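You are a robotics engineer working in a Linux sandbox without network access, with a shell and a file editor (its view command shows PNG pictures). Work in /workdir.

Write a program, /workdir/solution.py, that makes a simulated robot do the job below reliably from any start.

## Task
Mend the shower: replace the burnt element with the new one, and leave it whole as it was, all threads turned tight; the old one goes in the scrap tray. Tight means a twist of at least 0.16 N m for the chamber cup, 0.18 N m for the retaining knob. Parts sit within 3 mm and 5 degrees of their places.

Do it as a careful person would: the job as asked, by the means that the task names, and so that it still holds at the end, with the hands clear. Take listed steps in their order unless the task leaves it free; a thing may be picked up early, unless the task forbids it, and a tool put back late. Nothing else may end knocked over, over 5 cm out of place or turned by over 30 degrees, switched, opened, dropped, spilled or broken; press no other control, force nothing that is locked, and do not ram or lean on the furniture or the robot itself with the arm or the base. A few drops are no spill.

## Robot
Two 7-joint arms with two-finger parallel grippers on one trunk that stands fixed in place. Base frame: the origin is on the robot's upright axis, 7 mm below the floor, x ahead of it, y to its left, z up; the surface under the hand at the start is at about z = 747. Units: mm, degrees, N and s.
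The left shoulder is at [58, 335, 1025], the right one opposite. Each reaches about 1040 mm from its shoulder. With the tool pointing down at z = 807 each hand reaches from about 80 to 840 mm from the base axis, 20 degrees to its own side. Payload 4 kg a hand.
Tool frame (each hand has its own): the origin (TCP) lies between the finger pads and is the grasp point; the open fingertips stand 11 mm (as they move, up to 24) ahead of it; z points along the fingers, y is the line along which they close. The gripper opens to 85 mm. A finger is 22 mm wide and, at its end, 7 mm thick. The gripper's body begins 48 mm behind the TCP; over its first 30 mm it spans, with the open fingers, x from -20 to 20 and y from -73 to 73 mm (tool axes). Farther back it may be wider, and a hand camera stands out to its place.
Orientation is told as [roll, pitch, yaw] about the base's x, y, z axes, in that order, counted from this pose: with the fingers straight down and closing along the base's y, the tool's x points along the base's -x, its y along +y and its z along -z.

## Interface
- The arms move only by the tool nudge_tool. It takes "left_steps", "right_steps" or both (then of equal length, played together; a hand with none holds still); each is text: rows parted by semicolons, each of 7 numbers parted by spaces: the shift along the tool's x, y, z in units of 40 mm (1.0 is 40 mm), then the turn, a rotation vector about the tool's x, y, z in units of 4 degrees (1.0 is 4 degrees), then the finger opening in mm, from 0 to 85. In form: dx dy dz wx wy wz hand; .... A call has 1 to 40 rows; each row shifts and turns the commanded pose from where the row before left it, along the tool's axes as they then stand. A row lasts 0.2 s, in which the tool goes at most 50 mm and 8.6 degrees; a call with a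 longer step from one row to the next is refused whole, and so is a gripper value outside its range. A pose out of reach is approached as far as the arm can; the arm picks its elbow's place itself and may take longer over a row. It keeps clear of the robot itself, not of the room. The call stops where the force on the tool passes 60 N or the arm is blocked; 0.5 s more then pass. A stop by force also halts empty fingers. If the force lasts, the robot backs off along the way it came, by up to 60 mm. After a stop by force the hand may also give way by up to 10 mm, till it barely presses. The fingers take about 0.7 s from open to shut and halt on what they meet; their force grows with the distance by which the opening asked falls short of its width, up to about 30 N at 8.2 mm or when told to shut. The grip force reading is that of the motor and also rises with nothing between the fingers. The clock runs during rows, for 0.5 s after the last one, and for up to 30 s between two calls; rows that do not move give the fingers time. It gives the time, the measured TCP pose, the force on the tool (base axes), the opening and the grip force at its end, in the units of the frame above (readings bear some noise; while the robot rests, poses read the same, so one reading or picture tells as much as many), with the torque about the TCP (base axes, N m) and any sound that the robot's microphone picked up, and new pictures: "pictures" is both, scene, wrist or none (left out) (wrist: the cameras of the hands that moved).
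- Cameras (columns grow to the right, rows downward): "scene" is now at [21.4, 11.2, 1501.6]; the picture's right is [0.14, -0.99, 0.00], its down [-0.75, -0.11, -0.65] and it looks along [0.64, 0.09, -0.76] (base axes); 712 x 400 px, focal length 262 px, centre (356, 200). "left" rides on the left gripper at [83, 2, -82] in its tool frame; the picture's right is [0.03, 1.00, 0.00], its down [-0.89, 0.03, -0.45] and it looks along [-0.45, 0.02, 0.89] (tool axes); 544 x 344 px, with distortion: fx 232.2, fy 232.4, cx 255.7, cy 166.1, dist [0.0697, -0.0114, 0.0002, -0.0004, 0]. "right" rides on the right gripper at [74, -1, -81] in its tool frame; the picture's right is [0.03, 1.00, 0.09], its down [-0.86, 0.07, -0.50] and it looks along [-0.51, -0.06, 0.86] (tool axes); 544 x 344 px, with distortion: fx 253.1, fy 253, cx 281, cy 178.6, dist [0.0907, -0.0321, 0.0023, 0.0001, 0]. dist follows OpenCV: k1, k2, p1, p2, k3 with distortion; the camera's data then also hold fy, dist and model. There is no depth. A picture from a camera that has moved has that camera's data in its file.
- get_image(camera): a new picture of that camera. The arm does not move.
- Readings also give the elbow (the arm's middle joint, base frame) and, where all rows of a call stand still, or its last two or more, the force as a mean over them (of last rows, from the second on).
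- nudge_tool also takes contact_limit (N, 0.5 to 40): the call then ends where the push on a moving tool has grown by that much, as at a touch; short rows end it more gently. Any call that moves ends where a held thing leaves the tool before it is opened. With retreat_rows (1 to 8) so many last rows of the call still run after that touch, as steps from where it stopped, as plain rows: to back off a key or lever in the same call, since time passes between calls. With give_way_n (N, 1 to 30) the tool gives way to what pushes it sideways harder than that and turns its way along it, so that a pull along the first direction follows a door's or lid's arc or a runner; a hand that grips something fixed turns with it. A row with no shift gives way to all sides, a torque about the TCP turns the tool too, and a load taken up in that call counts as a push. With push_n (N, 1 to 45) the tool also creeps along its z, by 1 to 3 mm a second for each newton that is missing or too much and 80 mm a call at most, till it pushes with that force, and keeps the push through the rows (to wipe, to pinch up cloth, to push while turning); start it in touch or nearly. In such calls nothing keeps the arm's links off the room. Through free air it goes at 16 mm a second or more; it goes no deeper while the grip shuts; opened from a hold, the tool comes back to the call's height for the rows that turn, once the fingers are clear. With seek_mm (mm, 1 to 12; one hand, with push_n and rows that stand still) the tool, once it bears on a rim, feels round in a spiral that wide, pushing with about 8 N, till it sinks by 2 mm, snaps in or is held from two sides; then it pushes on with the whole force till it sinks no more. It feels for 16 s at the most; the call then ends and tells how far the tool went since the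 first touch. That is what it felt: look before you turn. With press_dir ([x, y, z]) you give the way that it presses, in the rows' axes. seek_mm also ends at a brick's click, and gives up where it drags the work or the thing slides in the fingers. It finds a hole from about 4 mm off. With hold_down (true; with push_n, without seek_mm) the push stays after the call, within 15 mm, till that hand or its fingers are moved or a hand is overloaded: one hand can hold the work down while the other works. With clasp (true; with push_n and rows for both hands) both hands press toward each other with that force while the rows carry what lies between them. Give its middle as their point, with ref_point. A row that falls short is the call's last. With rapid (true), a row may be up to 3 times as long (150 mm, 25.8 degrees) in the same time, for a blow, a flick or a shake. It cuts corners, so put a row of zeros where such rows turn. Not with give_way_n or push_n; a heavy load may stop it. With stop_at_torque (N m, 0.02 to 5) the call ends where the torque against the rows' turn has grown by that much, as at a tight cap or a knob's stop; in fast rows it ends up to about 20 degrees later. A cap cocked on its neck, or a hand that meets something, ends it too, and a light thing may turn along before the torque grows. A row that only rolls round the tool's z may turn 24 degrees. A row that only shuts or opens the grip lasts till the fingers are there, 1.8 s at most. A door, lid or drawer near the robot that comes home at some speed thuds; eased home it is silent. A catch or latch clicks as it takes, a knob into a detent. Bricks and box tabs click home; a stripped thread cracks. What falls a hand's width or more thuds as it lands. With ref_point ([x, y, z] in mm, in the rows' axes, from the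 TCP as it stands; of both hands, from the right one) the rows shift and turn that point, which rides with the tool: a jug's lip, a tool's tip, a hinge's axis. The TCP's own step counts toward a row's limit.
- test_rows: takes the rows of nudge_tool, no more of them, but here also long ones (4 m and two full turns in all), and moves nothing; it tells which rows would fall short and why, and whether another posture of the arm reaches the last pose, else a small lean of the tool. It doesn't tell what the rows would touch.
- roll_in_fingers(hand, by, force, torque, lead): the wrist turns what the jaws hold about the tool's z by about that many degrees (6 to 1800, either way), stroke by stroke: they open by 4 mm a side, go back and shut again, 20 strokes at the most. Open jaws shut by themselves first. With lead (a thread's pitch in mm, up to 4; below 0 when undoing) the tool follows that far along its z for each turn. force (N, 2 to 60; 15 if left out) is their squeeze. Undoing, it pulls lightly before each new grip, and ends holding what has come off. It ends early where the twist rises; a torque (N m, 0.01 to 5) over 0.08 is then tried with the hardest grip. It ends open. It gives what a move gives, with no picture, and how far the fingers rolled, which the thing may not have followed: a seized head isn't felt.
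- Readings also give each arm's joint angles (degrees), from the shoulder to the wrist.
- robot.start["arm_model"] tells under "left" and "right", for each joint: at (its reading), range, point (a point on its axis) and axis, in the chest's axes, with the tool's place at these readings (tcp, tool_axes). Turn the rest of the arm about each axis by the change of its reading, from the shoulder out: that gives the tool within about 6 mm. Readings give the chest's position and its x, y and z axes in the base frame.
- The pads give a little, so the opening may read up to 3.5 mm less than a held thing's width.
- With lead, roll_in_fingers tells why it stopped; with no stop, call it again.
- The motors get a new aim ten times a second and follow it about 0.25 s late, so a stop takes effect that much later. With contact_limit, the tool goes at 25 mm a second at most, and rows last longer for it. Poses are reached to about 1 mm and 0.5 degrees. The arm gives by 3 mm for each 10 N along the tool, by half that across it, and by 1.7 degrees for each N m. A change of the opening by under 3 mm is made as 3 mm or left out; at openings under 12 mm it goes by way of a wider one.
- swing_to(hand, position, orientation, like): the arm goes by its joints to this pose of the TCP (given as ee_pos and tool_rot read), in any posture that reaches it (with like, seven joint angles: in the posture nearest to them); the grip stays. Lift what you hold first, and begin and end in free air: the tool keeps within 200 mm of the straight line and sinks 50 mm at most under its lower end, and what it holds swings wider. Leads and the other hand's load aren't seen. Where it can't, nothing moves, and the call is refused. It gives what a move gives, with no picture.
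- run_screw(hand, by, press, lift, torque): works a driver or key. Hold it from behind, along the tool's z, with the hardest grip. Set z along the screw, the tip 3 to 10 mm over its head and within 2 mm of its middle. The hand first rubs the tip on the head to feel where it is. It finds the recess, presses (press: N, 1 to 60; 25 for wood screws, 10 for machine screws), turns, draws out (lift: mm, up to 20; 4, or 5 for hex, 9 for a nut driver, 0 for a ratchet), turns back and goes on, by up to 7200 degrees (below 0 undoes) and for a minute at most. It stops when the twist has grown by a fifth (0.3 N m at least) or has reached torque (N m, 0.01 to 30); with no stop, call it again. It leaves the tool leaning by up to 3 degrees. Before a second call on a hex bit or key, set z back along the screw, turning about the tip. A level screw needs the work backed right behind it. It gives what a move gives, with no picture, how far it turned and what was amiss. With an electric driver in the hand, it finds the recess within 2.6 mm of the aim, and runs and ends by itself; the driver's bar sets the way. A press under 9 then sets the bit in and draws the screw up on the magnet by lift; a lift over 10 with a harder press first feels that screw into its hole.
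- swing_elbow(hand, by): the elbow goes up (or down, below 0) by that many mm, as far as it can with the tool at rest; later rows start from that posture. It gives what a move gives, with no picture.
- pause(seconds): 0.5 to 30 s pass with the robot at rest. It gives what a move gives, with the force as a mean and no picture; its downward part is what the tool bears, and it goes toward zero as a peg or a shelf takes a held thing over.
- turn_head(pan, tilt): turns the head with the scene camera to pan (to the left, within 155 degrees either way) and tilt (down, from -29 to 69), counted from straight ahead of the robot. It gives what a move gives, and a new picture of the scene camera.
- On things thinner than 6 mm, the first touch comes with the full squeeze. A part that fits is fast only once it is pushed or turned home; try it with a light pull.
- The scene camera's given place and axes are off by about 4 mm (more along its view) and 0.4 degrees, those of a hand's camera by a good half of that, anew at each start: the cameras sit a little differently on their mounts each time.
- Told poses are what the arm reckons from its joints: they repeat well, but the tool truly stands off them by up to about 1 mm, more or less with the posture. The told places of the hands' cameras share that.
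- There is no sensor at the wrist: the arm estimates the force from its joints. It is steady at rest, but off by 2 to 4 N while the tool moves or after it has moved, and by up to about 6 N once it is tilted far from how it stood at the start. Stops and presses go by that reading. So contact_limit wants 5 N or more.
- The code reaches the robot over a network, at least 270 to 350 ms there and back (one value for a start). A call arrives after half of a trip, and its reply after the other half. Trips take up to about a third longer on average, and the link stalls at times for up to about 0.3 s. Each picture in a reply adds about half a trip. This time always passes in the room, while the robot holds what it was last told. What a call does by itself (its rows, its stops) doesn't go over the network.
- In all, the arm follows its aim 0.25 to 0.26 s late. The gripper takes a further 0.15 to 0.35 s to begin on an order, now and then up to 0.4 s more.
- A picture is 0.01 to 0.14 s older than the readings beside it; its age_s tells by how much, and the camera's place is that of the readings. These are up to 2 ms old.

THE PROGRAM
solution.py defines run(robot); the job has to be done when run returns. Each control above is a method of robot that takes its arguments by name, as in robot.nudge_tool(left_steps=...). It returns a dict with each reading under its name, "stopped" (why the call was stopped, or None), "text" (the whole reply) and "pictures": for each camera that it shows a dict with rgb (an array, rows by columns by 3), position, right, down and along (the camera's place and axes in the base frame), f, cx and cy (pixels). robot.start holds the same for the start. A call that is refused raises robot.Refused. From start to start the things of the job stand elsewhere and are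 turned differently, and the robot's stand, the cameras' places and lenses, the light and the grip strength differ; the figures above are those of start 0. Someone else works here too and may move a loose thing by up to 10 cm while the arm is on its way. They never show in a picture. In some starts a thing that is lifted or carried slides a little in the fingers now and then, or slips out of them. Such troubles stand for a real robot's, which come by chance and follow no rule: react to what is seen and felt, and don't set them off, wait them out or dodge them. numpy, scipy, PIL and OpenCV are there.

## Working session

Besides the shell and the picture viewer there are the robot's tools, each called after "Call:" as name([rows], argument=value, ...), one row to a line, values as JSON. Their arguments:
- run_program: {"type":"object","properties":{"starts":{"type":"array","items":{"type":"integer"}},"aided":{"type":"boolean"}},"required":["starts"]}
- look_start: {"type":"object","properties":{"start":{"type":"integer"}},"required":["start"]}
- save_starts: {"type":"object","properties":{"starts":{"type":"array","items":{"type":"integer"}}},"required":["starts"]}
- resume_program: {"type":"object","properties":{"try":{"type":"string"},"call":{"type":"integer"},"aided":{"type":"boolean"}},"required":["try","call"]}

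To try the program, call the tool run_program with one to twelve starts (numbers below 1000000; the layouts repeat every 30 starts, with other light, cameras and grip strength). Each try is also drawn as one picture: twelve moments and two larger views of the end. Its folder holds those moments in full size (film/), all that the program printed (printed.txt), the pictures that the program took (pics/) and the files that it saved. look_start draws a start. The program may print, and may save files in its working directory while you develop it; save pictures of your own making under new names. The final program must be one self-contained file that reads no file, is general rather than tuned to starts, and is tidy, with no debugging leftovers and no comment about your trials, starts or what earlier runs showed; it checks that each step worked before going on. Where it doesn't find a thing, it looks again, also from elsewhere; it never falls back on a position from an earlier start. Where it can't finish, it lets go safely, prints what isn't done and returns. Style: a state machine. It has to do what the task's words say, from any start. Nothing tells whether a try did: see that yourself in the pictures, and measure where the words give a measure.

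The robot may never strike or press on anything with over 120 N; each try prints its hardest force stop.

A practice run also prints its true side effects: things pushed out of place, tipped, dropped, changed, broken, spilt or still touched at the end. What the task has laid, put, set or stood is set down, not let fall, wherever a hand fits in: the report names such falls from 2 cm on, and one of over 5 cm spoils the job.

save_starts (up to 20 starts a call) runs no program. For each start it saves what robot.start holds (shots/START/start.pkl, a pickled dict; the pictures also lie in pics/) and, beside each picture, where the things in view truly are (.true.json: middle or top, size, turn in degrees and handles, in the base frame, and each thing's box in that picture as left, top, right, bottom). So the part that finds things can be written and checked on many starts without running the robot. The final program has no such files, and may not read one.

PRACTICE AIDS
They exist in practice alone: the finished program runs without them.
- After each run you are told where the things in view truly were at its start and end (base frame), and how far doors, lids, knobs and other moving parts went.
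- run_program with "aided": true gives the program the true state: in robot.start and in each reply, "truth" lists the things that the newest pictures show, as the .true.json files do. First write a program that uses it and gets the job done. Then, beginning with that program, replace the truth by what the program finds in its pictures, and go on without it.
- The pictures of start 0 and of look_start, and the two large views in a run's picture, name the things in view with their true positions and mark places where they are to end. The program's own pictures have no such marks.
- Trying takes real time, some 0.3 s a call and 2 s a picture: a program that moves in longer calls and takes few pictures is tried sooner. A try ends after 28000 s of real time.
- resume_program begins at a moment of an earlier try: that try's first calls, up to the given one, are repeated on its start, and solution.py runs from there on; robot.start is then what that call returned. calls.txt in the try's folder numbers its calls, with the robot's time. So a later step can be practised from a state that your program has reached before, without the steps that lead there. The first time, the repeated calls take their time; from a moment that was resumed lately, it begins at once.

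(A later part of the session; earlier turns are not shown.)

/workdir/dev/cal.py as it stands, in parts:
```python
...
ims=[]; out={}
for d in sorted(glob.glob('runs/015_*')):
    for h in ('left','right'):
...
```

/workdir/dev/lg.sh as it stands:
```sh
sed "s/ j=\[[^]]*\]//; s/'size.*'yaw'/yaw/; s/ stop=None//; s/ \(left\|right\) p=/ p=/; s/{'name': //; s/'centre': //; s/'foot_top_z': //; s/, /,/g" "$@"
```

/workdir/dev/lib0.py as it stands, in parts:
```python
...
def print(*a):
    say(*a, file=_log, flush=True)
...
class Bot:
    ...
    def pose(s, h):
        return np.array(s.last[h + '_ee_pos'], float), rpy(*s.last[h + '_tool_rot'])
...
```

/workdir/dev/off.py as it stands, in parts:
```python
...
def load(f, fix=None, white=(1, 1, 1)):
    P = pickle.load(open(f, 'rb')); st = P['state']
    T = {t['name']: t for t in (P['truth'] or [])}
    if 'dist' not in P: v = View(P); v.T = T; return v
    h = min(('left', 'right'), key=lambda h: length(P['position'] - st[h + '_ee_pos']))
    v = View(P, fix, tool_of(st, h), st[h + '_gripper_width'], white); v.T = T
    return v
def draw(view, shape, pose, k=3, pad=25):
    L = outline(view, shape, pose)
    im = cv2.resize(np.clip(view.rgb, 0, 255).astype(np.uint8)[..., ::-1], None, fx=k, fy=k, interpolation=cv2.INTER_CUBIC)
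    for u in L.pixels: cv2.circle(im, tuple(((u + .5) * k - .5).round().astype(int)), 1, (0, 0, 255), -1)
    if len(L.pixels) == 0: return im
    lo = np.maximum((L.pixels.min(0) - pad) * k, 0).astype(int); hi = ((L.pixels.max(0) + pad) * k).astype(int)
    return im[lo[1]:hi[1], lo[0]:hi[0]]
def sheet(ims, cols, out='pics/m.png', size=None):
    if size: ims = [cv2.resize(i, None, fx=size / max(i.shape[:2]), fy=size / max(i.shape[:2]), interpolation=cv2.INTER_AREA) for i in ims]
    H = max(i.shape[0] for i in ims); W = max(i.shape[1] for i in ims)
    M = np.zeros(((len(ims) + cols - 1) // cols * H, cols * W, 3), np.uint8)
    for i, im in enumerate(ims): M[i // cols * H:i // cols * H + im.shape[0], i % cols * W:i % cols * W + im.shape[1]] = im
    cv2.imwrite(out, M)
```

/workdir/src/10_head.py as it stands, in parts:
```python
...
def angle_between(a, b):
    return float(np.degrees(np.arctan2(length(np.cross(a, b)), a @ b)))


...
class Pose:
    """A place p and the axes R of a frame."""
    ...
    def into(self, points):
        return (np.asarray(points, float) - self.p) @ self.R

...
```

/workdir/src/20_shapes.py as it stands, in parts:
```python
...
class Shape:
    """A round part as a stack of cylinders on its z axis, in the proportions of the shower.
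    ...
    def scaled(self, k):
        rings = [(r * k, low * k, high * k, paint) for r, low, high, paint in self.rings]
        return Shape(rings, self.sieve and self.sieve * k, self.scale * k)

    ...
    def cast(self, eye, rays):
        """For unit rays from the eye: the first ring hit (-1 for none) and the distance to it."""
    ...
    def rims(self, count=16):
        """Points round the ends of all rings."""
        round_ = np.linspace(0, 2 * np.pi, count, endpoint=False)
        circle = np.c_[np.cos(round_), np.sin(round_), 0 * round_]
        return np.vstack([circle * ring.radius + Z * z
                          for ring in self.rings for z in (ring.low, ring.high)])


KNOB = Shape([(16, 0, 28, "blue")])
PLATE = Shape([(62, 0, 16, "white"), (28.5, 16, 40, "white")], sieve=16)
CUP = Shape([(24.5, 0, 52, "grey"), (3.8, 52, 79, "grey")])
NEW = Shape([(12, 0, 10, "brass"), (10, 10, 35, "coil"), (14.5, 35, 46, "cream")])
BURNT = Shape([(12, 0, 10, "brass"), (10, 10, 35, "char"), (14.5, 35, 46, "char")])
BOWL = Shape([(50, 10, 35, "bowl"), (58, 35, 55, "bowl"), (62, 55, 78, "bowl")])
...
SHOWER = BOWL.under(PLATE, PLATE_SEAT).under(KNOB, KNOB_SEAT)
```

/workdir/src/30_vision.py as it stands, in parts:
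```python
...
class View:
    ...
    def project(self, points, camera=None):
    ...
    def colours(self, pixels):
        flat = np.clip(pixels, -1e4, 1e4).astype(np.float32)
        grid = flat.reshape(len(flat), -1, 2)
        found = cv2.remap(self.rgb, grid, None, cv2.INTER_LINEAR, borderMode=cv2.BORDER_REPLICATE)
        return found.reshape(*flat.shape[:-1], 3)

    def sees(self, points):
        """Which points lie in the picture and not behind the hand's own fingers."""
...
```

```bash
cd /workdir && cat > /tmp/parts.py <<'E'
exec(open('/workdir/dev/off.py').read())
vs=[load(f'runs/008_start4/c{i}.pkl') for i in range(4)]
k=vs[0].T['retaining knob']; top=k['foot_top_z'][1]; s=121/124
print(vs[0].T['spray plate'])
S=SHOWER.scaled(s)
f=fit(vs,S,Pose([*k['centre'][:2],top-S.height]),(5,5,.5),0.15,size=.005,mount=(2.5,.3),reaches=(10,5,3,2,2))
print(f.pose.p,f.scale*s,f.fix.p,f.support); s*=f.scale; fix=f.fix; base=f.pose
pickle.dump((fix.p,fix.R,s,base.p),open('dev/s4.pkl','wb'))
ims=[]
def show(fn,shape,name,k=3):
    v=load(fn,fix); t=v.T[name]; S=shape.scaled(s)
    P=Pose([*t['centre'][:2],t['foot_top_z'][0]])
    g=fit([v],S,P,(3,3,3),3)
    print(fn[-10:],name,g.pose.p-P.p,'tilt %.1f sup %.2f holes %d'%(angle_between(g.pose.axis,Z),g.support,g.holes), 'intool',v.tool.into(g.pose.out(Z*S.height)))
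    ims.append(draw(v,S,g.pose,k=k,pad=12))
d='runs/009_start4/'
for n in ('c0','c1','c2','c_down'): show(d+n+'.pkl',CUP,'chamber cup')
for n in ('k_up','k_down'): show(d+n+'.pkl',KNOB,'retaining knob',4)
for n in ('p2','p_down'): show(d+n+'.pkl',PLATE,'spray plate',2)
show(d+'b0.pkl',BURNT,'burnt element',4)
for n in ('b1','b2','b3'): show('runs/010_start4/'+n+'.pkl',BURNT,'burnt element',4)
sheet(ims,4,size=420)
E
python3 /tmp/parts.py
```

```text
{'name': 'spray plate', 'centre': [649.0, -61.0, 845.0], 'size': [121.0, 121.0, 39.0], 'yaw': -94.0, 'tilt': 0, 'foot_top_z': [825.0, 864.0]}
[648.18 -60.95 749.53] 0.9738172143374599 [ 2.49  0.7  -0.26] 0.8883034773445733
rt4/c0.pkl chamber cup [ 1.08 -1.64  1.66] tilt 2.4 sup 0.79 holes 0 intool [ 2.29 -0.66 31.57]
rt4/c1.pkl chamber cup [-0.79  0.11 -0.24] tilt 1.2 sup 0.76 holes 0 intool [ -1.51   0.15 -28.07]
rt4/c2.pkl chamber cup [-0.69  0.16  0.48] tilt 0.8 sup 0.79 holes 0 intool [  0.88   0.23 -27.41]
c_down.pkl chamber cup [0.12 0.28 1.97] tilt 1.2 sup 0.98 holes 0 intool [ 2.89  0.96 24.12]
4/k_up.pkl retaining knob [ 0.27 -0.08 -1.24] tilt 3.1 sup 0.83 holes 0 intool [-0.6   0.62 -1.59]
k_down.pkl retaining knob [-0.3  -2.68 -2.79] tilt 1.1 sup 0.86 holes 0 intool [-0.84 -0.29 39.13]
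rt4/p2.pkl spray plate [-0.77 -0.01  0.1 ] tilt 0.2 sup 0.99 holes 33 intool [-1.65  0.08  0.75]
p_down.pkl spray plate [-0.33 -0.78  0.08] tilt 0.1 sup 0.95 holes 55 intool [-0.51 -0.08 43.66]
rt4/b0.pkl burnt element [ 0.46 -0.55 -1.22] tilt 2.4 sup 0.80 holes 0 intool [-0.01  0.79 44.16]
rt4/b1.pkl burnt element [-2.82 -1.49 -2.55] tilt 1.0 sup 0.67 holes 0 intool [-2.55 -0.08 -0.24]
rt4/b2.pkl burnt element [-3.99 -1.01 -2.29] tilt 1.5 sup 0.84 holes 0 intool [-3.27 -0.21  1.22]
rt4/b3.pkl burnt element [-3.03 -1.38 -2.55] tilt 1.7 sup 0.81 holes 0 intool [-3.22 -0.14  1.18]
```

View /workdir/pics/m.png

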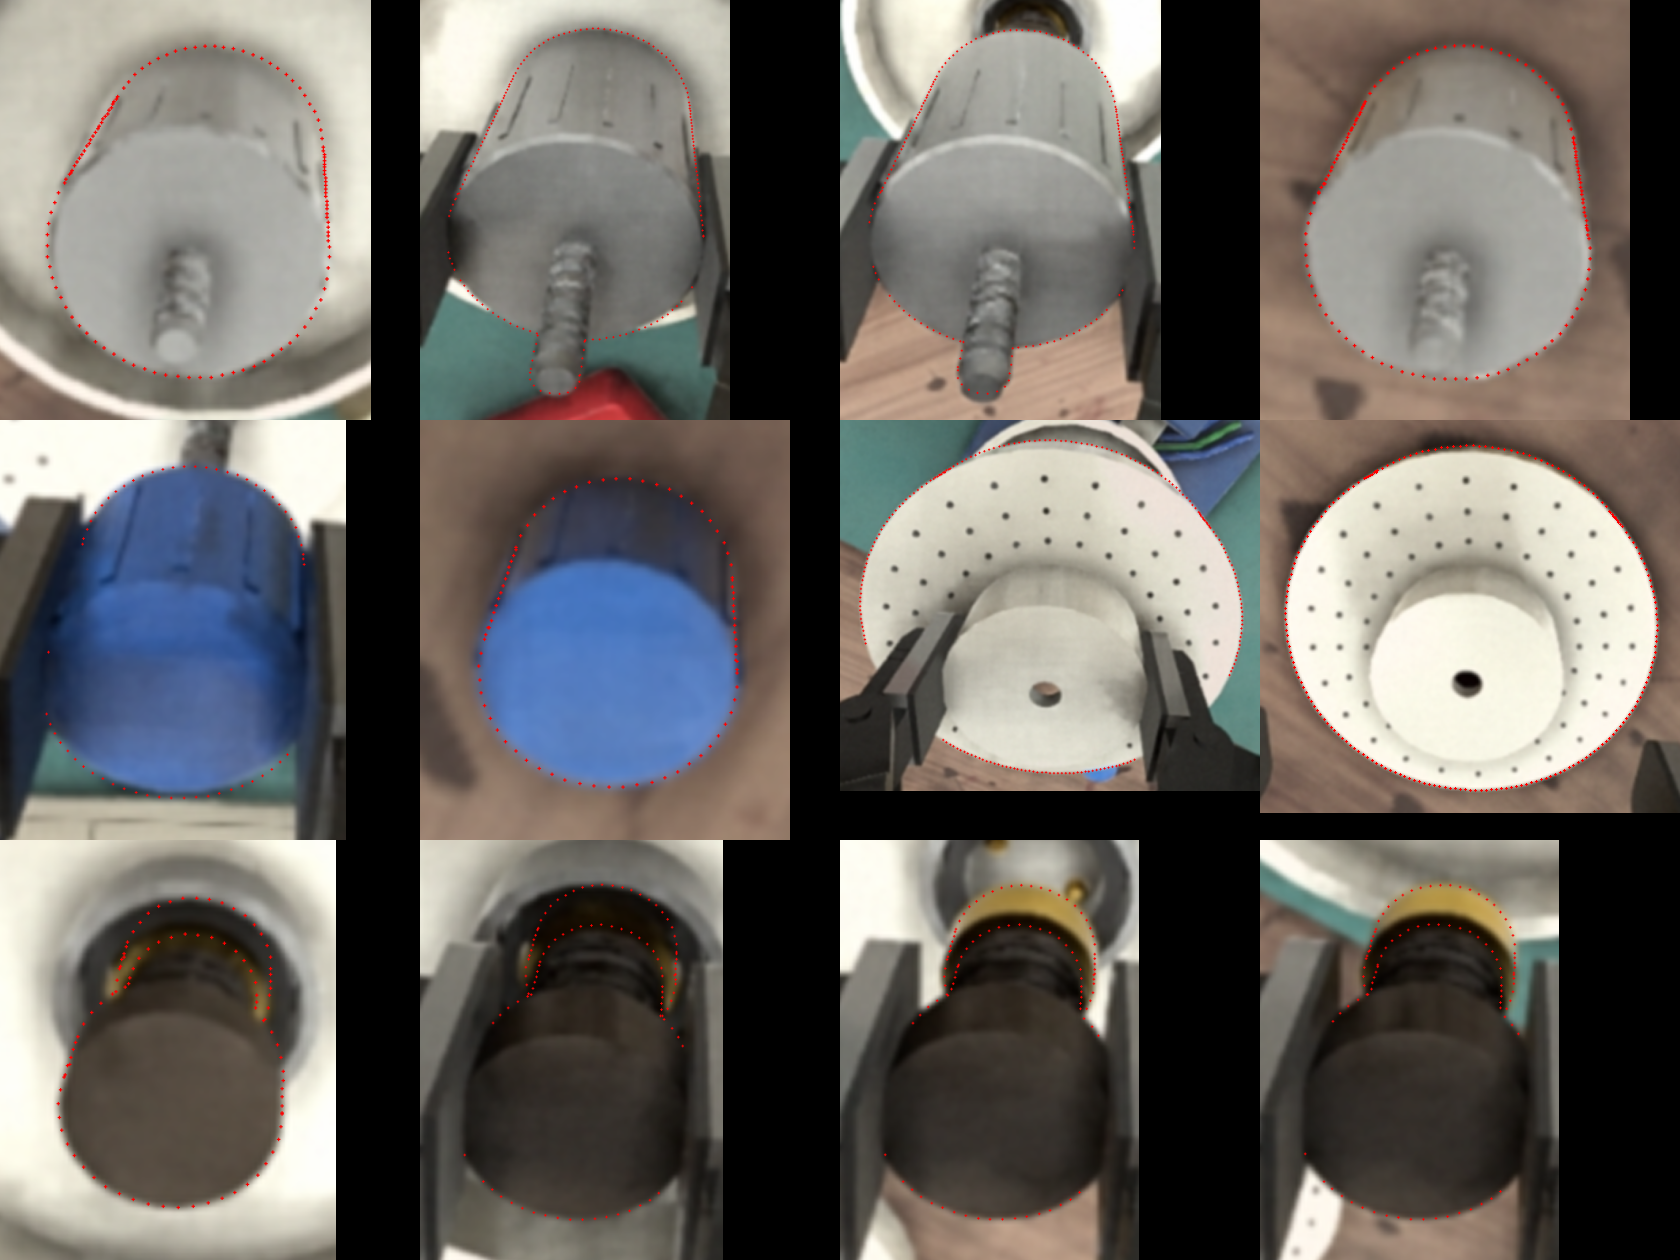

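```bash
cd /workdir && python3 - <<'E'
import re
p='src/20_shapes.py'; s=open(p).read()
s=s.replace('NEW = Shape([(12, 0, 10, "brass"), (10, 10, 35, "coil"), (14.5, 35, 46, "cream")])','NEW = Shape([(11.3, 0, 10.3, "brass"), (9, 10.3, 34.6, "coil"), (14.5, 34.6, 45.4, "cream")])')
s=s.replace('BURNT = Shape([(12, 0, 10, "brass"), (10, 10, 35, "char"), (14.5, 35, 46, "char")])','BURNT = Shape([(11.3, 0, 10.3, "brass"), (10, 10.3, 34.6, "char"), (14.5, 34.6, 45.4, "char")])')
open(p,'w').write(s)
E
cat > /tmp/col.py <<'E'
exec(open('/workdir/dev/off.py').read())
FX=pickle.load(open('dev/fix.pkl','rb')); EL=pickle.load(open('dev/el.pkl','rb'))
def paints(v,S,P):
    px=v.project(P.out(S.rims())); lo,hi=px.min(0),px.max(0)
    g=np.stack(np.meshgrid(np.linspace(lo[0],hi[0],60),np.linspace(lo[1],hi[1],60)),-1).reshape(-1,2)
    rays=v.rays(g); i,dist=S.cast(P.into(v.camera.p),rays@P.R)
    ok=i>=0; ok[ok]=v.sees(v.camera.p+rays[ok]*dist[ok,None])
    names=np.array([r.paint for r in S.rings])[i]; c=v.colours(g)
    return {n:c[ok&(names==n)] for n in set(names[ok])}
def st(c):
    c=c+.02; f=np.c_[np.log(c[:,0]/c[:,1]),np.log(c[:,2]/np.sqrt(c[:,0]*c[:,1])),np.log(c.max(1))]
    return ' '.join('%5.2f±%.2f'%(np.median(f[:,k]),np.subtract(*np.percentile(f[:,k],[84,16]))/2) for k in range(3))
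R={}
for d in sorted(glob.glob('runs/015_*')):
    p,Rr,s=FX[d[-2:],'right']; fix=Pose(p,Rr)
    v=load(f'{d}/right0.pkl',fix); k=v.T['retaining knob']; S=SHOWER.scaled(s); P=Pose([*k['centre'][:2],k['foot_top_z'][1]-S.height])
    c=paints(v,S,P); w=np.median(c['white'],0); print(d[-2:],w,np.percentile(c['white'],15,axis=0)/w)
    R.setdefault('blue',[]).append(st(c['blue']/w))
    p,Rr,s=EL[d[-2:]]
    for i in (0,2):
        v=load(f'{d}/e{i}.pkl',fix,w)
        for n,c in paints(v,NEW.scaled(s),Pose(p,Rr)).items(): R.setdefault(n+str(i),[]).append(st(c))
    v=load(f'{d}/e0.pkl',fix,w)
    R.setdefault('wood',[]).append(st(v.rgb[270:330,220:330].reshape(-1,3)))
    R.setdefault('mat',[]).append(st(v.rgb[20:60,310:360].reshape(-1,3)))
for grp in (('cream0','cream2','coil0','coil2'),('brass0','brass2','wood'),('blue','mat')):
    print(grp)
    for row in zip(*[R[g] for g in grp]): print(' | '.join(row))
p,Rr,s,b=pickle.load(open('dev/s4.pkl','rb')); fix=Pose(p,Rr)
v=load('runs/008_start4/c0.pkl',fix); w=np.median(paints(v,SHOWER.scaled(s),Pose(b))['white'],0)
for fn,S,name in [('009_start4/c0',CUP,'chamber cup'),('009_start4/c2',CUP,'chamber cup'),('009_start4/c_down',CUP,'chamber cup'),('009_start4/k_down',KNOB,'retaining knob'),('009_start4/p_down',PLATE,'spray plate'),('009_start4/b0',BURNT,'burnt element'),('010_start4/b3',BURNT,'burnt element')]:
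    v=load(f'runs/{fn}.pkl',fix,w); t=v.T[name]
    print(fn,{str(n):st(c) for n,c in paints(v,S.scaled(s),Pose([*t['centre'][:2],t['foot_top_z'][0]])).items()})
E
python3 /tmp/col.py
```

```text
31 [225.27 202.22 199.21] [0.83 0.83 0.84]
33 [244.39 220.95 204.16] [0.85 0.84 0.85]
34 [226.04 211.03 190.63] [0.81 0.81 0.81]
36 [199.34 191.71 176.18] [0.86 0.85 0.84]
37 [170.33 154.69 142.66] [0.85 0.85 0.85]
39 [194.76 192.57 177.35] [0.83 0.83 0.83]
48 [250.9  233.4  215.23] [0.88 0.85 0.86]
52 [198.34 178.4  170.58] [0.84 0.83 0.83]
56 [216.34 213.61 197.58] [0.82 0.82 0.82]
58 [225.13 233.88 213.98] [0.84 0.83 0.83]
('cream0', 'cream2', 'coil0', 'coil2')
 0.02±0.06 -0.11±0.05 -0.14±0.26 |  0.02±0.06 -0.12±0.06 -0.28±0.23 |  0.01±0.03 -0.05±0.06 -0.65±0.20 |  0.01±0.04 -0.02±0.06 -0.84±0.22
 0.05±0.06 -0.18±0.06 -0.10±0.37 |  0.04±0.05 -0.15±0.06 -0.02±0.22 |  0.05±0.04 -0.12±0.08 -0.42±0.20 |  0.01±0.03 -0.06±0.07 -0.53±0.26
 0.01±0.02 -0.11±0.03 -0.07±0.25 |  0.02±0.04 -0.14±0.05 -0.07±0.43 |  0.01±0.02 -0.07±0.06 -0.46±0.23 |  0.01±0.03 -0.06±0.07 -0.56±0.22
 0.02±0.04 -0.14±0.07  0.09±0.15 |  0.03±0.04 -0.16±0.06 -0.03±0.30 |  0.02±0.03 -0.08±0.06 -0.17±0.20 |  0.02±0.04 -0.07±0.10 -0.48±0.20
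 0.04±0.03 -0.16±0.04  0.08±0.22 |  0.07±0.03 -0.20±0.06 -0.14±0.25 |  0.03±0.03 -0.10±0.05 -0.29±0.30 |  0.05±0.05 -0.10±0.10 -0.70±0.17
 0.02±0.02 -0.14±0.05  0.05±0.24 |  0.04±0.02 -0.18±0.06 -0.06±0.40 |  0.01±0.03 -0.08±0.09 -0.30±0.25 |  0.01±0.05 -0.06±0.10 -0.53±0.22
 0.08±0.05 -0.19±0.06 -0.10±0.18 |  0.11±0.08 -0.21±0.10 -0.12±0.38 |  0.10±0.05 -0.15±0.10 -0.52±0.23 |  0.07±0.07 -0.07±0.12 -0.71±0.21
 0.05±0.03 -0.12±0.02 -0.02±0.22 |  0.04±0.05 -0.13±0.04 -0.06±0.20 |  0.02±0.05 -0.05±0.07 -0.53±0.20 |  0.02±0.06 -0.05±0.05 -0.74±0.27
 0.02±0.02 -0.11±0.03  0.03±0.28 |  0.03±0.03 -0.13±0.04 -0.25±0.42 | -0.00±0.03 -0.03±0.08 -0.46±0.23 | -0.01±0.04 -0.01±0.12 -0.61±0.26
 0.03±0.02 -0.11±0.07 -0.06±0.37 |  0.04±0.03 -0.15±0.06 -0.22±0.53 |  0.02±0.02 -0.09±0.06 -0.40±0.29 |  0.00±0.03 -0.03±0.07 -0.82±0.27
('brass0', 'brass2', 'wood')
 0.20±0.08 -0.69±0.24 -0.75±0.39 |  0.22±0.11 -0.83±0.24 -0.83±0.38 |  0.21±0.01 -0.45±0.03 -0.18±0.09
 0.12±0.25 -0.72±0.36 -0.85±0.45 |  0.20±0.09 -0.87±0.21 -0.40±0.41 |  0.20±0.02 -0.28±0.02 -0.44±0.07
 0.16±0.09 -0.70±0.21 -0.57±0.43 |  0.15±0.26 -0.77±0.43 -0.77±0.43 |  0.17±0.01 -0.28±0.02 -0.42±0.11
 0.16±0.05 -0.72±0.16 -0.31±0.44 |  0.23±0.06 -0.98±0.24 -0.59±0.29 |  0.20±0.02 -0.24±0.02 -0.12±0.06
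 0.19±0.06 -0.74±0.20 -0.42±0.44 |  0.26±0.08 -0.89±0.21 -0.55±0.42 |  0.17±0.01 -0.35±0.02 -0.31±0.12
 0.19±0.03 -0.85±0.12 -0.25±0.33 |  0.26±0.06 -1.01±0.23 -0.71±0.29 |  0.08±0.01 -0.48±0.03 -0.41±0.09
 0.32±0.09 -0.93±0.19 -0.55±0.29 |  0.39±0.07 -1.12±0.24 -0.71±0.29 |  0.34±0.02 -0.42±0.02 -0.38±0.06
 0.20±0.15 -0.63±0.25 -0.58±0.40 |  0.23±0.19 -0.67±0.27 -0.60±0.40 |  0.09±0.01 -0.37±0.02 -0.42±0.07
 0.16±0.14 -0.73±0.28 -0.51±0.46 |  0.06±0.29 -0.67±0.46 -1.02±0.45 |  0.15±0.01 -0.22±0.02 -0.46±0.10
 0.07±0.19 -0.54±0.39 -0.78±0.52 |  0.14±0.25 -0.78±0.45 -0.91±0.63 |  0.11±0.01 -0.29±0.02 -0.51±0.07
('blue', 'mat')
-0.55±0.16  0.82±0.17 -0.02±0.07 | -0.45±0.01  0.28±0.01 -0.45±0.01
-0.47±0.17  0.80±0.19 -0.05±0.07 | -0.42±0.01  0.25±0.01 -0.50±0.02
-0.38±0.11  0.66±0.14 -0.16±0.05 | -0.40±0.01  0.25±0.01 -0.50±0.01
-0.38±0.14  0.73±0.18 -0.06±0.09 | -0.37±0.02  0.22±0.02 -0.37±0.02
-0.38±0.13  0.73±0.18 -0.10±0.07 | -0.36±0.02  0.23±0.01 -0.46±0.02
-0.50±0.17  0.78±0.19  0.10±0.09 | -0.44±0.02  0.27±0.01 -0.48±0.02
-0.43±0.13  0.73±0.14 -0.11±0.06 | -0.44±0.03  0.21±0.01 -0.57±0.01
-0.43±0.12  0.66±0.14 -0.17±0.06 | -0.39±0.02  0.19±0.01 -0.52±0.02
-0.45±0.15  0.71±0.17 -0.12±0.07 | -0.42±0.01  0.22±0.01 -0.38±0.01
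-0.46±0.13  0.77±0.16 -0.27±0.06 | -0.39±0.03  0.20±0.02 -0.47±0.01
009_start4/c0 {'grey': '-0.02±0.01  0.04±0.02 -0.30±0.12'}
009_start4/c2 {'grey': '-0.02±0.01  0.04±0.01 -0.44±0.21'}
009_start4/c_down {'grey': '-0.01±0.02  0.03±0.03 -0.35±0.13'}
009_start4/k_down {'blue': '-0.36±0.21  0.64±0.24 -0.15±0.48'}
009_start4/p_down {'white': '-0.00±0.01 -0.01±0.02  0.02±0.12'}
009_start4/b0 {'char': ' 0.10±0.01 -0.13±0.03 -0.99±0.18', 'brass': ' 0.15±0.09 -0.51±0.38 -1.72±0.33'}
010_start4/b3 {'char': ' 0.09±0.03 -0.11±0.06 -1.49±0.27', 'brass': ' 0.15±0.05 -0.58±0.23 -0.41±0.53'}
```

```bash
cd /workdir && cat runs/015_*/printed.txt | tr '\n' ' '; echo; python3 - <<'E'
import json,glob
for n in (9,10,11,12):
    for t in json.load(open(f'shots/{n}/pics/000_scene.true.json'))['things']:
        if t['name'] not in ('spray plate','retaining knob','new element'): print(n,t)
E
grep -h "stop=" runs/0{08,09,10,11,12,14}_*/log.txt | grep -v "stop=None" | sed 's/.*stop=//' | sort | uniq -c; grep -h "^   *\['" runs/*/log.txt | sed 's/[0-9.]\+/N/g' | sort | uniq -c | sort -rn | head -20 | cut -c1-250; sh dev/lg.sh runs/011_start4/log.txt | cut -c1-220 | tail -32
```

```text
left touch 25.5 lean 11; right touch 24.4 lean 1; left touch 23.3 lean 0; right touch 23.2 lean 0; left touch 24.2 lean 6; right touch 23.7 lean 0; left touch 25.3 lean 11; right touch 24.9 lean 3; left touch 23.6 lean 5; right touch 24.3 lean 2; left touch 23.6 lean 2; right touch 23.5 lean 0; left touch 23.7 lean 0; right touch 22.6 lean 0; left touch 24.6 lean 0; right touch 25.9 lean 7; left touch 23.9 lean 0; right touch 24.4 lean 0; left touch 25.1 lean 7; right touch 24.4 lean 0; 
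9 {'name': 'scrap tray', 'top': [706.0, 186.0, 746.0], 'size': [122.0, 87.0], 'yaw': 85.0}
9 {'name': 'scrap tray', 'centre': [706.0, 186.0, 753.0], 'size': [130.0, 95.0, 21.0], 'yaw': 85.0, 'tilt': 0, 'foot_top_z': [743.0, 763.0], 'box': [347, 114, 397, 150]}
9 {'name': 'clamped shower body', 'centre': [656.0, -41.0, 781.0], 'size': [148.0, 179.0, 77.0], 'yaw': -76.0, 'tilt': 0, 'foot_top_z': [743.0, 819.0], 'box': [416, 125, 474, 189]}
10 {'name': 'scrap tray', 'top': [764.0, 147.0, 764.0], 'size': [116.0, 89.0], 'yaw': 34.0}
10 {'name': 'clamped shower body', 'centre': [661.0, -74.0, 797.0], 'size': [142.0, 172.0, 74.0], 'yaw': -70.0, 'tilt': 0, 'foot_top_z': [760.0, 834.0], 'box': [320, 177, 386, 238]}
11 {'name': 'scrap tray', 'top': [788.0, 213.0, 752.0], 'size': [113.0, 88.0], 'yaw': 95.0}
12 {'name': 'scrap tray', 'top': [725.0, 265.0, 752.0], 'size': [114.0, 92.0], 'yaw': -130.0}
12 {'name': 'clamped shower body', 'centre': [644.0, 35.0, 786.0], 'size': [146.0, 177.0, 76.0], 'yaw': -77.0, 'tilt': 0, 'foot_top_z': [748.0, 824.0], 'box': [283, 147, 347, 211]}
      1 stopped in row 13 (right hand): the force on the tool changed by as much as was asked; the commanded pose now lies on the row's line, as far along as the tool got
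      1 stopped in row 16 (right hand): the force on the tool changed by as much as was asked; the commanded pose now lies on the row's line, as far along as the tool got
      1 stopped in row 2 (right hand): the torque grew by the amount asked; the commanded pose is now the measured one
      1 stopped in row 27 (right hand): the force on the tool changed by as much as was asked; the commanded pose now lies on the row's line, as far along as the tool got
      7 stopped in row 5 (right hand): the force on the tool changed by as much as was asked; the commanded pose now lies on the row's line, as far along as the tool got
      1 stopped in row 5 (right hand): the torque grew by the amount asked; the commanded pose is now the measured one
      3 stopped in row 6 (right hand): the force on the tool changed by as much as was asked; the commanded pose now lies on the row's line, as far along as the tool got
      2 stopped in row 7 (right hand): the force on the tool changed by as much as was asked; the commanded pose now lies on the row's line, as far along as the tool got
      2 stopped in row 8 (right hand): the force on the tool changed by as much as was asked; the commanded pose now lies on the row's line, as far along as the tool got
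      1 stopped in row 9 (right hand): the force on the tool changed by as much as was asked; the commanded pose now lies on the row's line, as far along as the tool got
     14        ['right hand out of reach, approached as far as the arm can: row N (row N: joint N at its end (N is at the shoulder); short by N mm and N degrees)']
     10        ['left hand out of reach, approached as far as the arm can: row N (row N: joint N at its end (N is at the shoulder); short by N mm and N degrees)']
      5        ['heard: pop']
      3        ['left hand out of reach, approached as far as the arm can: row N (row N: joint N, N at its end (N is at the shoulder); short by N mm and N degrees)']
      3        ['heard: snap']
      2        ['stopped in row N (right hand): the torque grew by the amount asked; the commanded pose is now the measured one']
      1        ['fingers rolled: N', 'strokes: N', 'stopped: the twist at the wrist rose to the torque asked for']
[355.5] push p=[650.1,-61.0,852.1] r=[-0.1,0.3,-155.5] F=[-4.9,-2.2,20.9] T=[-0.18,0.37,0.04] w=27.9 g=31.6
   TRUTH 'burnt element',[650.0,-61.0,832.0],yaw: -94.0,'tilt': 0,[810.0,854.0]}
[357.8] back p=[650.2,-61.0,852.1] r=[-0.1,0.2,-155.5] F=[1.2,0.9,2.0] T=[-0.05,0.09,0.03] w=27.9 g=31.7
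[359.6] move [650.2 -61.  866.1] p=[650.4,-60.7,865.3] r=[0.2,-0.4,-155.5] F=[-0.3,2.3,-3.1] T=[-0.37,0.02,0.0] w=27.9 g=31.5
       ['heard: pop']
[362.8] move [649.6 -61.2 866. ] p=[648.6,-61.8,866.1] r=[0.3,-0.1,-65.5] F=[0.8,0.9,-1.7] T=[-0.2,0.04,0.0] w=27.9 g=32.0
[364.8] move [649.6 -61.2 851. ] p=[648.6,-60.3,851.9] r=[0.0,0.0,-65.6] F=[-1.0,0.9,1.4] T=[-0.16,0.43,0.03] w=27.9 g=31.6
       ['heard: snap']
[366.2] push p=[648.6,-60.3,851.9] r=[0.0,0.0,-65.6] F=[-2.7,1.0,5.4] T=[-0.19,0.5,0.01] w=27.9 g=30.9
[367.6] push p=[648.7,-60.3,851.9] r=[-0.1,0.0,-65.6] F=[-4.5,-0.8,9.6] T=[-0.23,0.54,0.02] w=27.9 g=32.2
[369.0] push p=[648.7,-60.3,851.9] r=[0.0,0.0,-65.6] F=[-5.6,-0.3,13.6] T=[-0.28,0.6,0.0] w=27.9 g=32.0
[370.4] push p=[648.7,-60.2,851.9] r=[0.1,0.0,-65.6] F=[-7.6,-2.1,17.7] T=[-0.3,0.59,0.0] w=27.9 g=31.6
[371.9] push p=[648.7,-60.3,851.8] r=[0.4,0.0,-65.6] F=[-7.5,-1.0,20.8] T=[-0.33,0.48,0.01] w=27.9 g=31.6
   TRUTH 'burnt element',[650.0,-61.0,832.0],yaw: -4.0,'tilt': 0,[810.0,854.0]}
[374.2] back p=[648.7,-60.3,851.8] r=[0.4,0.0,-65.6] F=[-0.8,2.1,0.1] T=[-0.19,0.16,0.02] w=27.9 g=31.7
[376.0] move [648.7 -60.3 865.8] p=[650.6,-61.3,865.8] r=[0.3,-0.1,-65.6] F=[1.0,0.8,-2.4] T=[-0.09,0.06,-0.09] w=27.9 g=31.4
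       ['heard: pop']
[378.2] move [649.6 -61.2 866. ] p=[649.5,-60.8,866.0] r=[-0.2,-0.1,-115.3] F=[1.7,2.6,-2.1] T=[-0.56,0.24,0.14] w=27.9 g=31.9
[380.2] move [649.6 -61.2 851. ] p=[650.2,-60.8,853.2] r=[-0.1,-0.1,-115.2] F=[1.0,2.0,2.1] T=[-0.52,0.08,-0.07] w=27.9 g=31.9
[381.6] push p=[650.4,-60.8,853.0] r=[-0.1,-0.1,-115.2] F=[-0.5,1.4,6.4] T=[-0.56,0.14,-0.07] w=27.9 g=31.5
[383.1] push p=[650.3,-60.8,852.8] r=[0.0,0.0,-115.2] F=[0.0,1.6,9.6] T=[-0.66,0.18,0.01] w=27.9 g=31.8
[384.5] push p=[650.5,-60.8,852.5] r=[-0.1,0.1,-115.2] F=[-2.5,0.5,14.3] T=[-0.6,0.36,0.02] w=27.9 g=31.8
[385.9] push p=[649.8,-60.3,851.6] r=[0.1,0.2,-115.2] F=[-3.3,0.8,17.1] T=[-0.58,0.44,-0.04] w=27.9 g=31.8
       ['heard: snap']
[387.3] push p=[649.8,-60.3,851.6] r=[0.0,0.3,-115.2] F=[-5.3,0.2,22.0] T=[-0.57,0.48,-0.02] w=27.9 g=31.9
   TRUTH 'burnt element',[650.0,-61.0,832.0],yaw: -54.0,'tilt': 0,[810.0,854.0]}
[389.6] back p=[649.8,-60.3,851.6] r=[0.0,0.2,-115.2] F=[1.7,3.6,1.0] T=[-0.42,0.14,-0.02] w=27.9 g=31.9
[391.6] move [649.8 -60.3 911.6] p=[650.0,-61.4,910.7] r=[-0.2,-0.1,-115.2] F=[2.3,1.5,-1.7] T=[-0.16,0.35,-0.05] w=27.9 g=31.7
       ['heard: pop']
[395.3] move [560. 100. 950.] p=[560.4,100.4,949.6] r=[-0.1,50.1,-139.7] F=[1.7,-0.2,-0.6] T=[-0.15,0.19,0.33] w=27.9 g=31.8
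[398.6] swing p=[559.9,299.7,960.0] r=[0.1,-59.8,-99.9] F=[0.3,-0.8,1.6] T=[0.0,0.11,-0.21] w=85.3 g=0.0
[400.6] move [ 583.25  181.55 1006.96] p=[583.2,181.6,1007.7] r=[-0.3,-70.0,-100.1] F=[2.4,1.4,1.5] T=[-0.06,0.28,-0.34] w=85.3 g=0.1
```

```bash
cd /workdir && cat > /tmp/bowl.py <<'E'
exec(open('/workdir/dev/off.py').read())
p,Rr,s,b=pickle.load(open('dev/s4.pkl','rb')); fix=Pose(p,Rr)
ims=[]
for fn in ('010_start4/b3','010_start4/b4','009_start4/b0','009_start4/c0'):
    v=load(f'runs/{fn}.pkl',fix)
    S=Shape(BOWL.rings[:2]+[(62,55,77,'bowl'),(62,77,78,'white')]).scaled(s)
    f=fit([v],S,Pose(b),(3,3,.3),0.1,size=.02); print(f.pose.p-b,f.scale,f.support)
    im=cv2.resize(np.clip(v.rgb,0,255).astype(np.uint8)[...,::-1],None,fx=3,fy=3,interpolation=cv2.INTER_CUBIC)
    for r,z in ((62,78),(57.5,78),(20,71),(16.5,71),(12,69)):
        for u in v.project(f.pose.out(Shape([(r*s,z*s,z*s,'')]).rims(40))): cv2.circle(im,tuple(((u+.5)*3-.5).round().astype(int)),1,(0,0,255),-1)
    c=(v.project(f.pose.out(Z*70))*3).astype(int); ims.append(im[max(0,c[1]-330):c[1]+390,c[0]-380:c[0]+380])
sheet(ims,2)
E
python3 /tmp/bowl.py
```

```text
[ 0.86 -0.61 -0.59] 1.007922623658364 0.937984496124031
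[ 0.78 -0.85 -0.58] 1.0077438018005473 0.8970588235294118
[ 0.52 -0.43 -0.92] 1.0123463090611877 0.9935064935064936
[ 0.28 -0.59 -0.27] 1.0035602234322893 1.0
```

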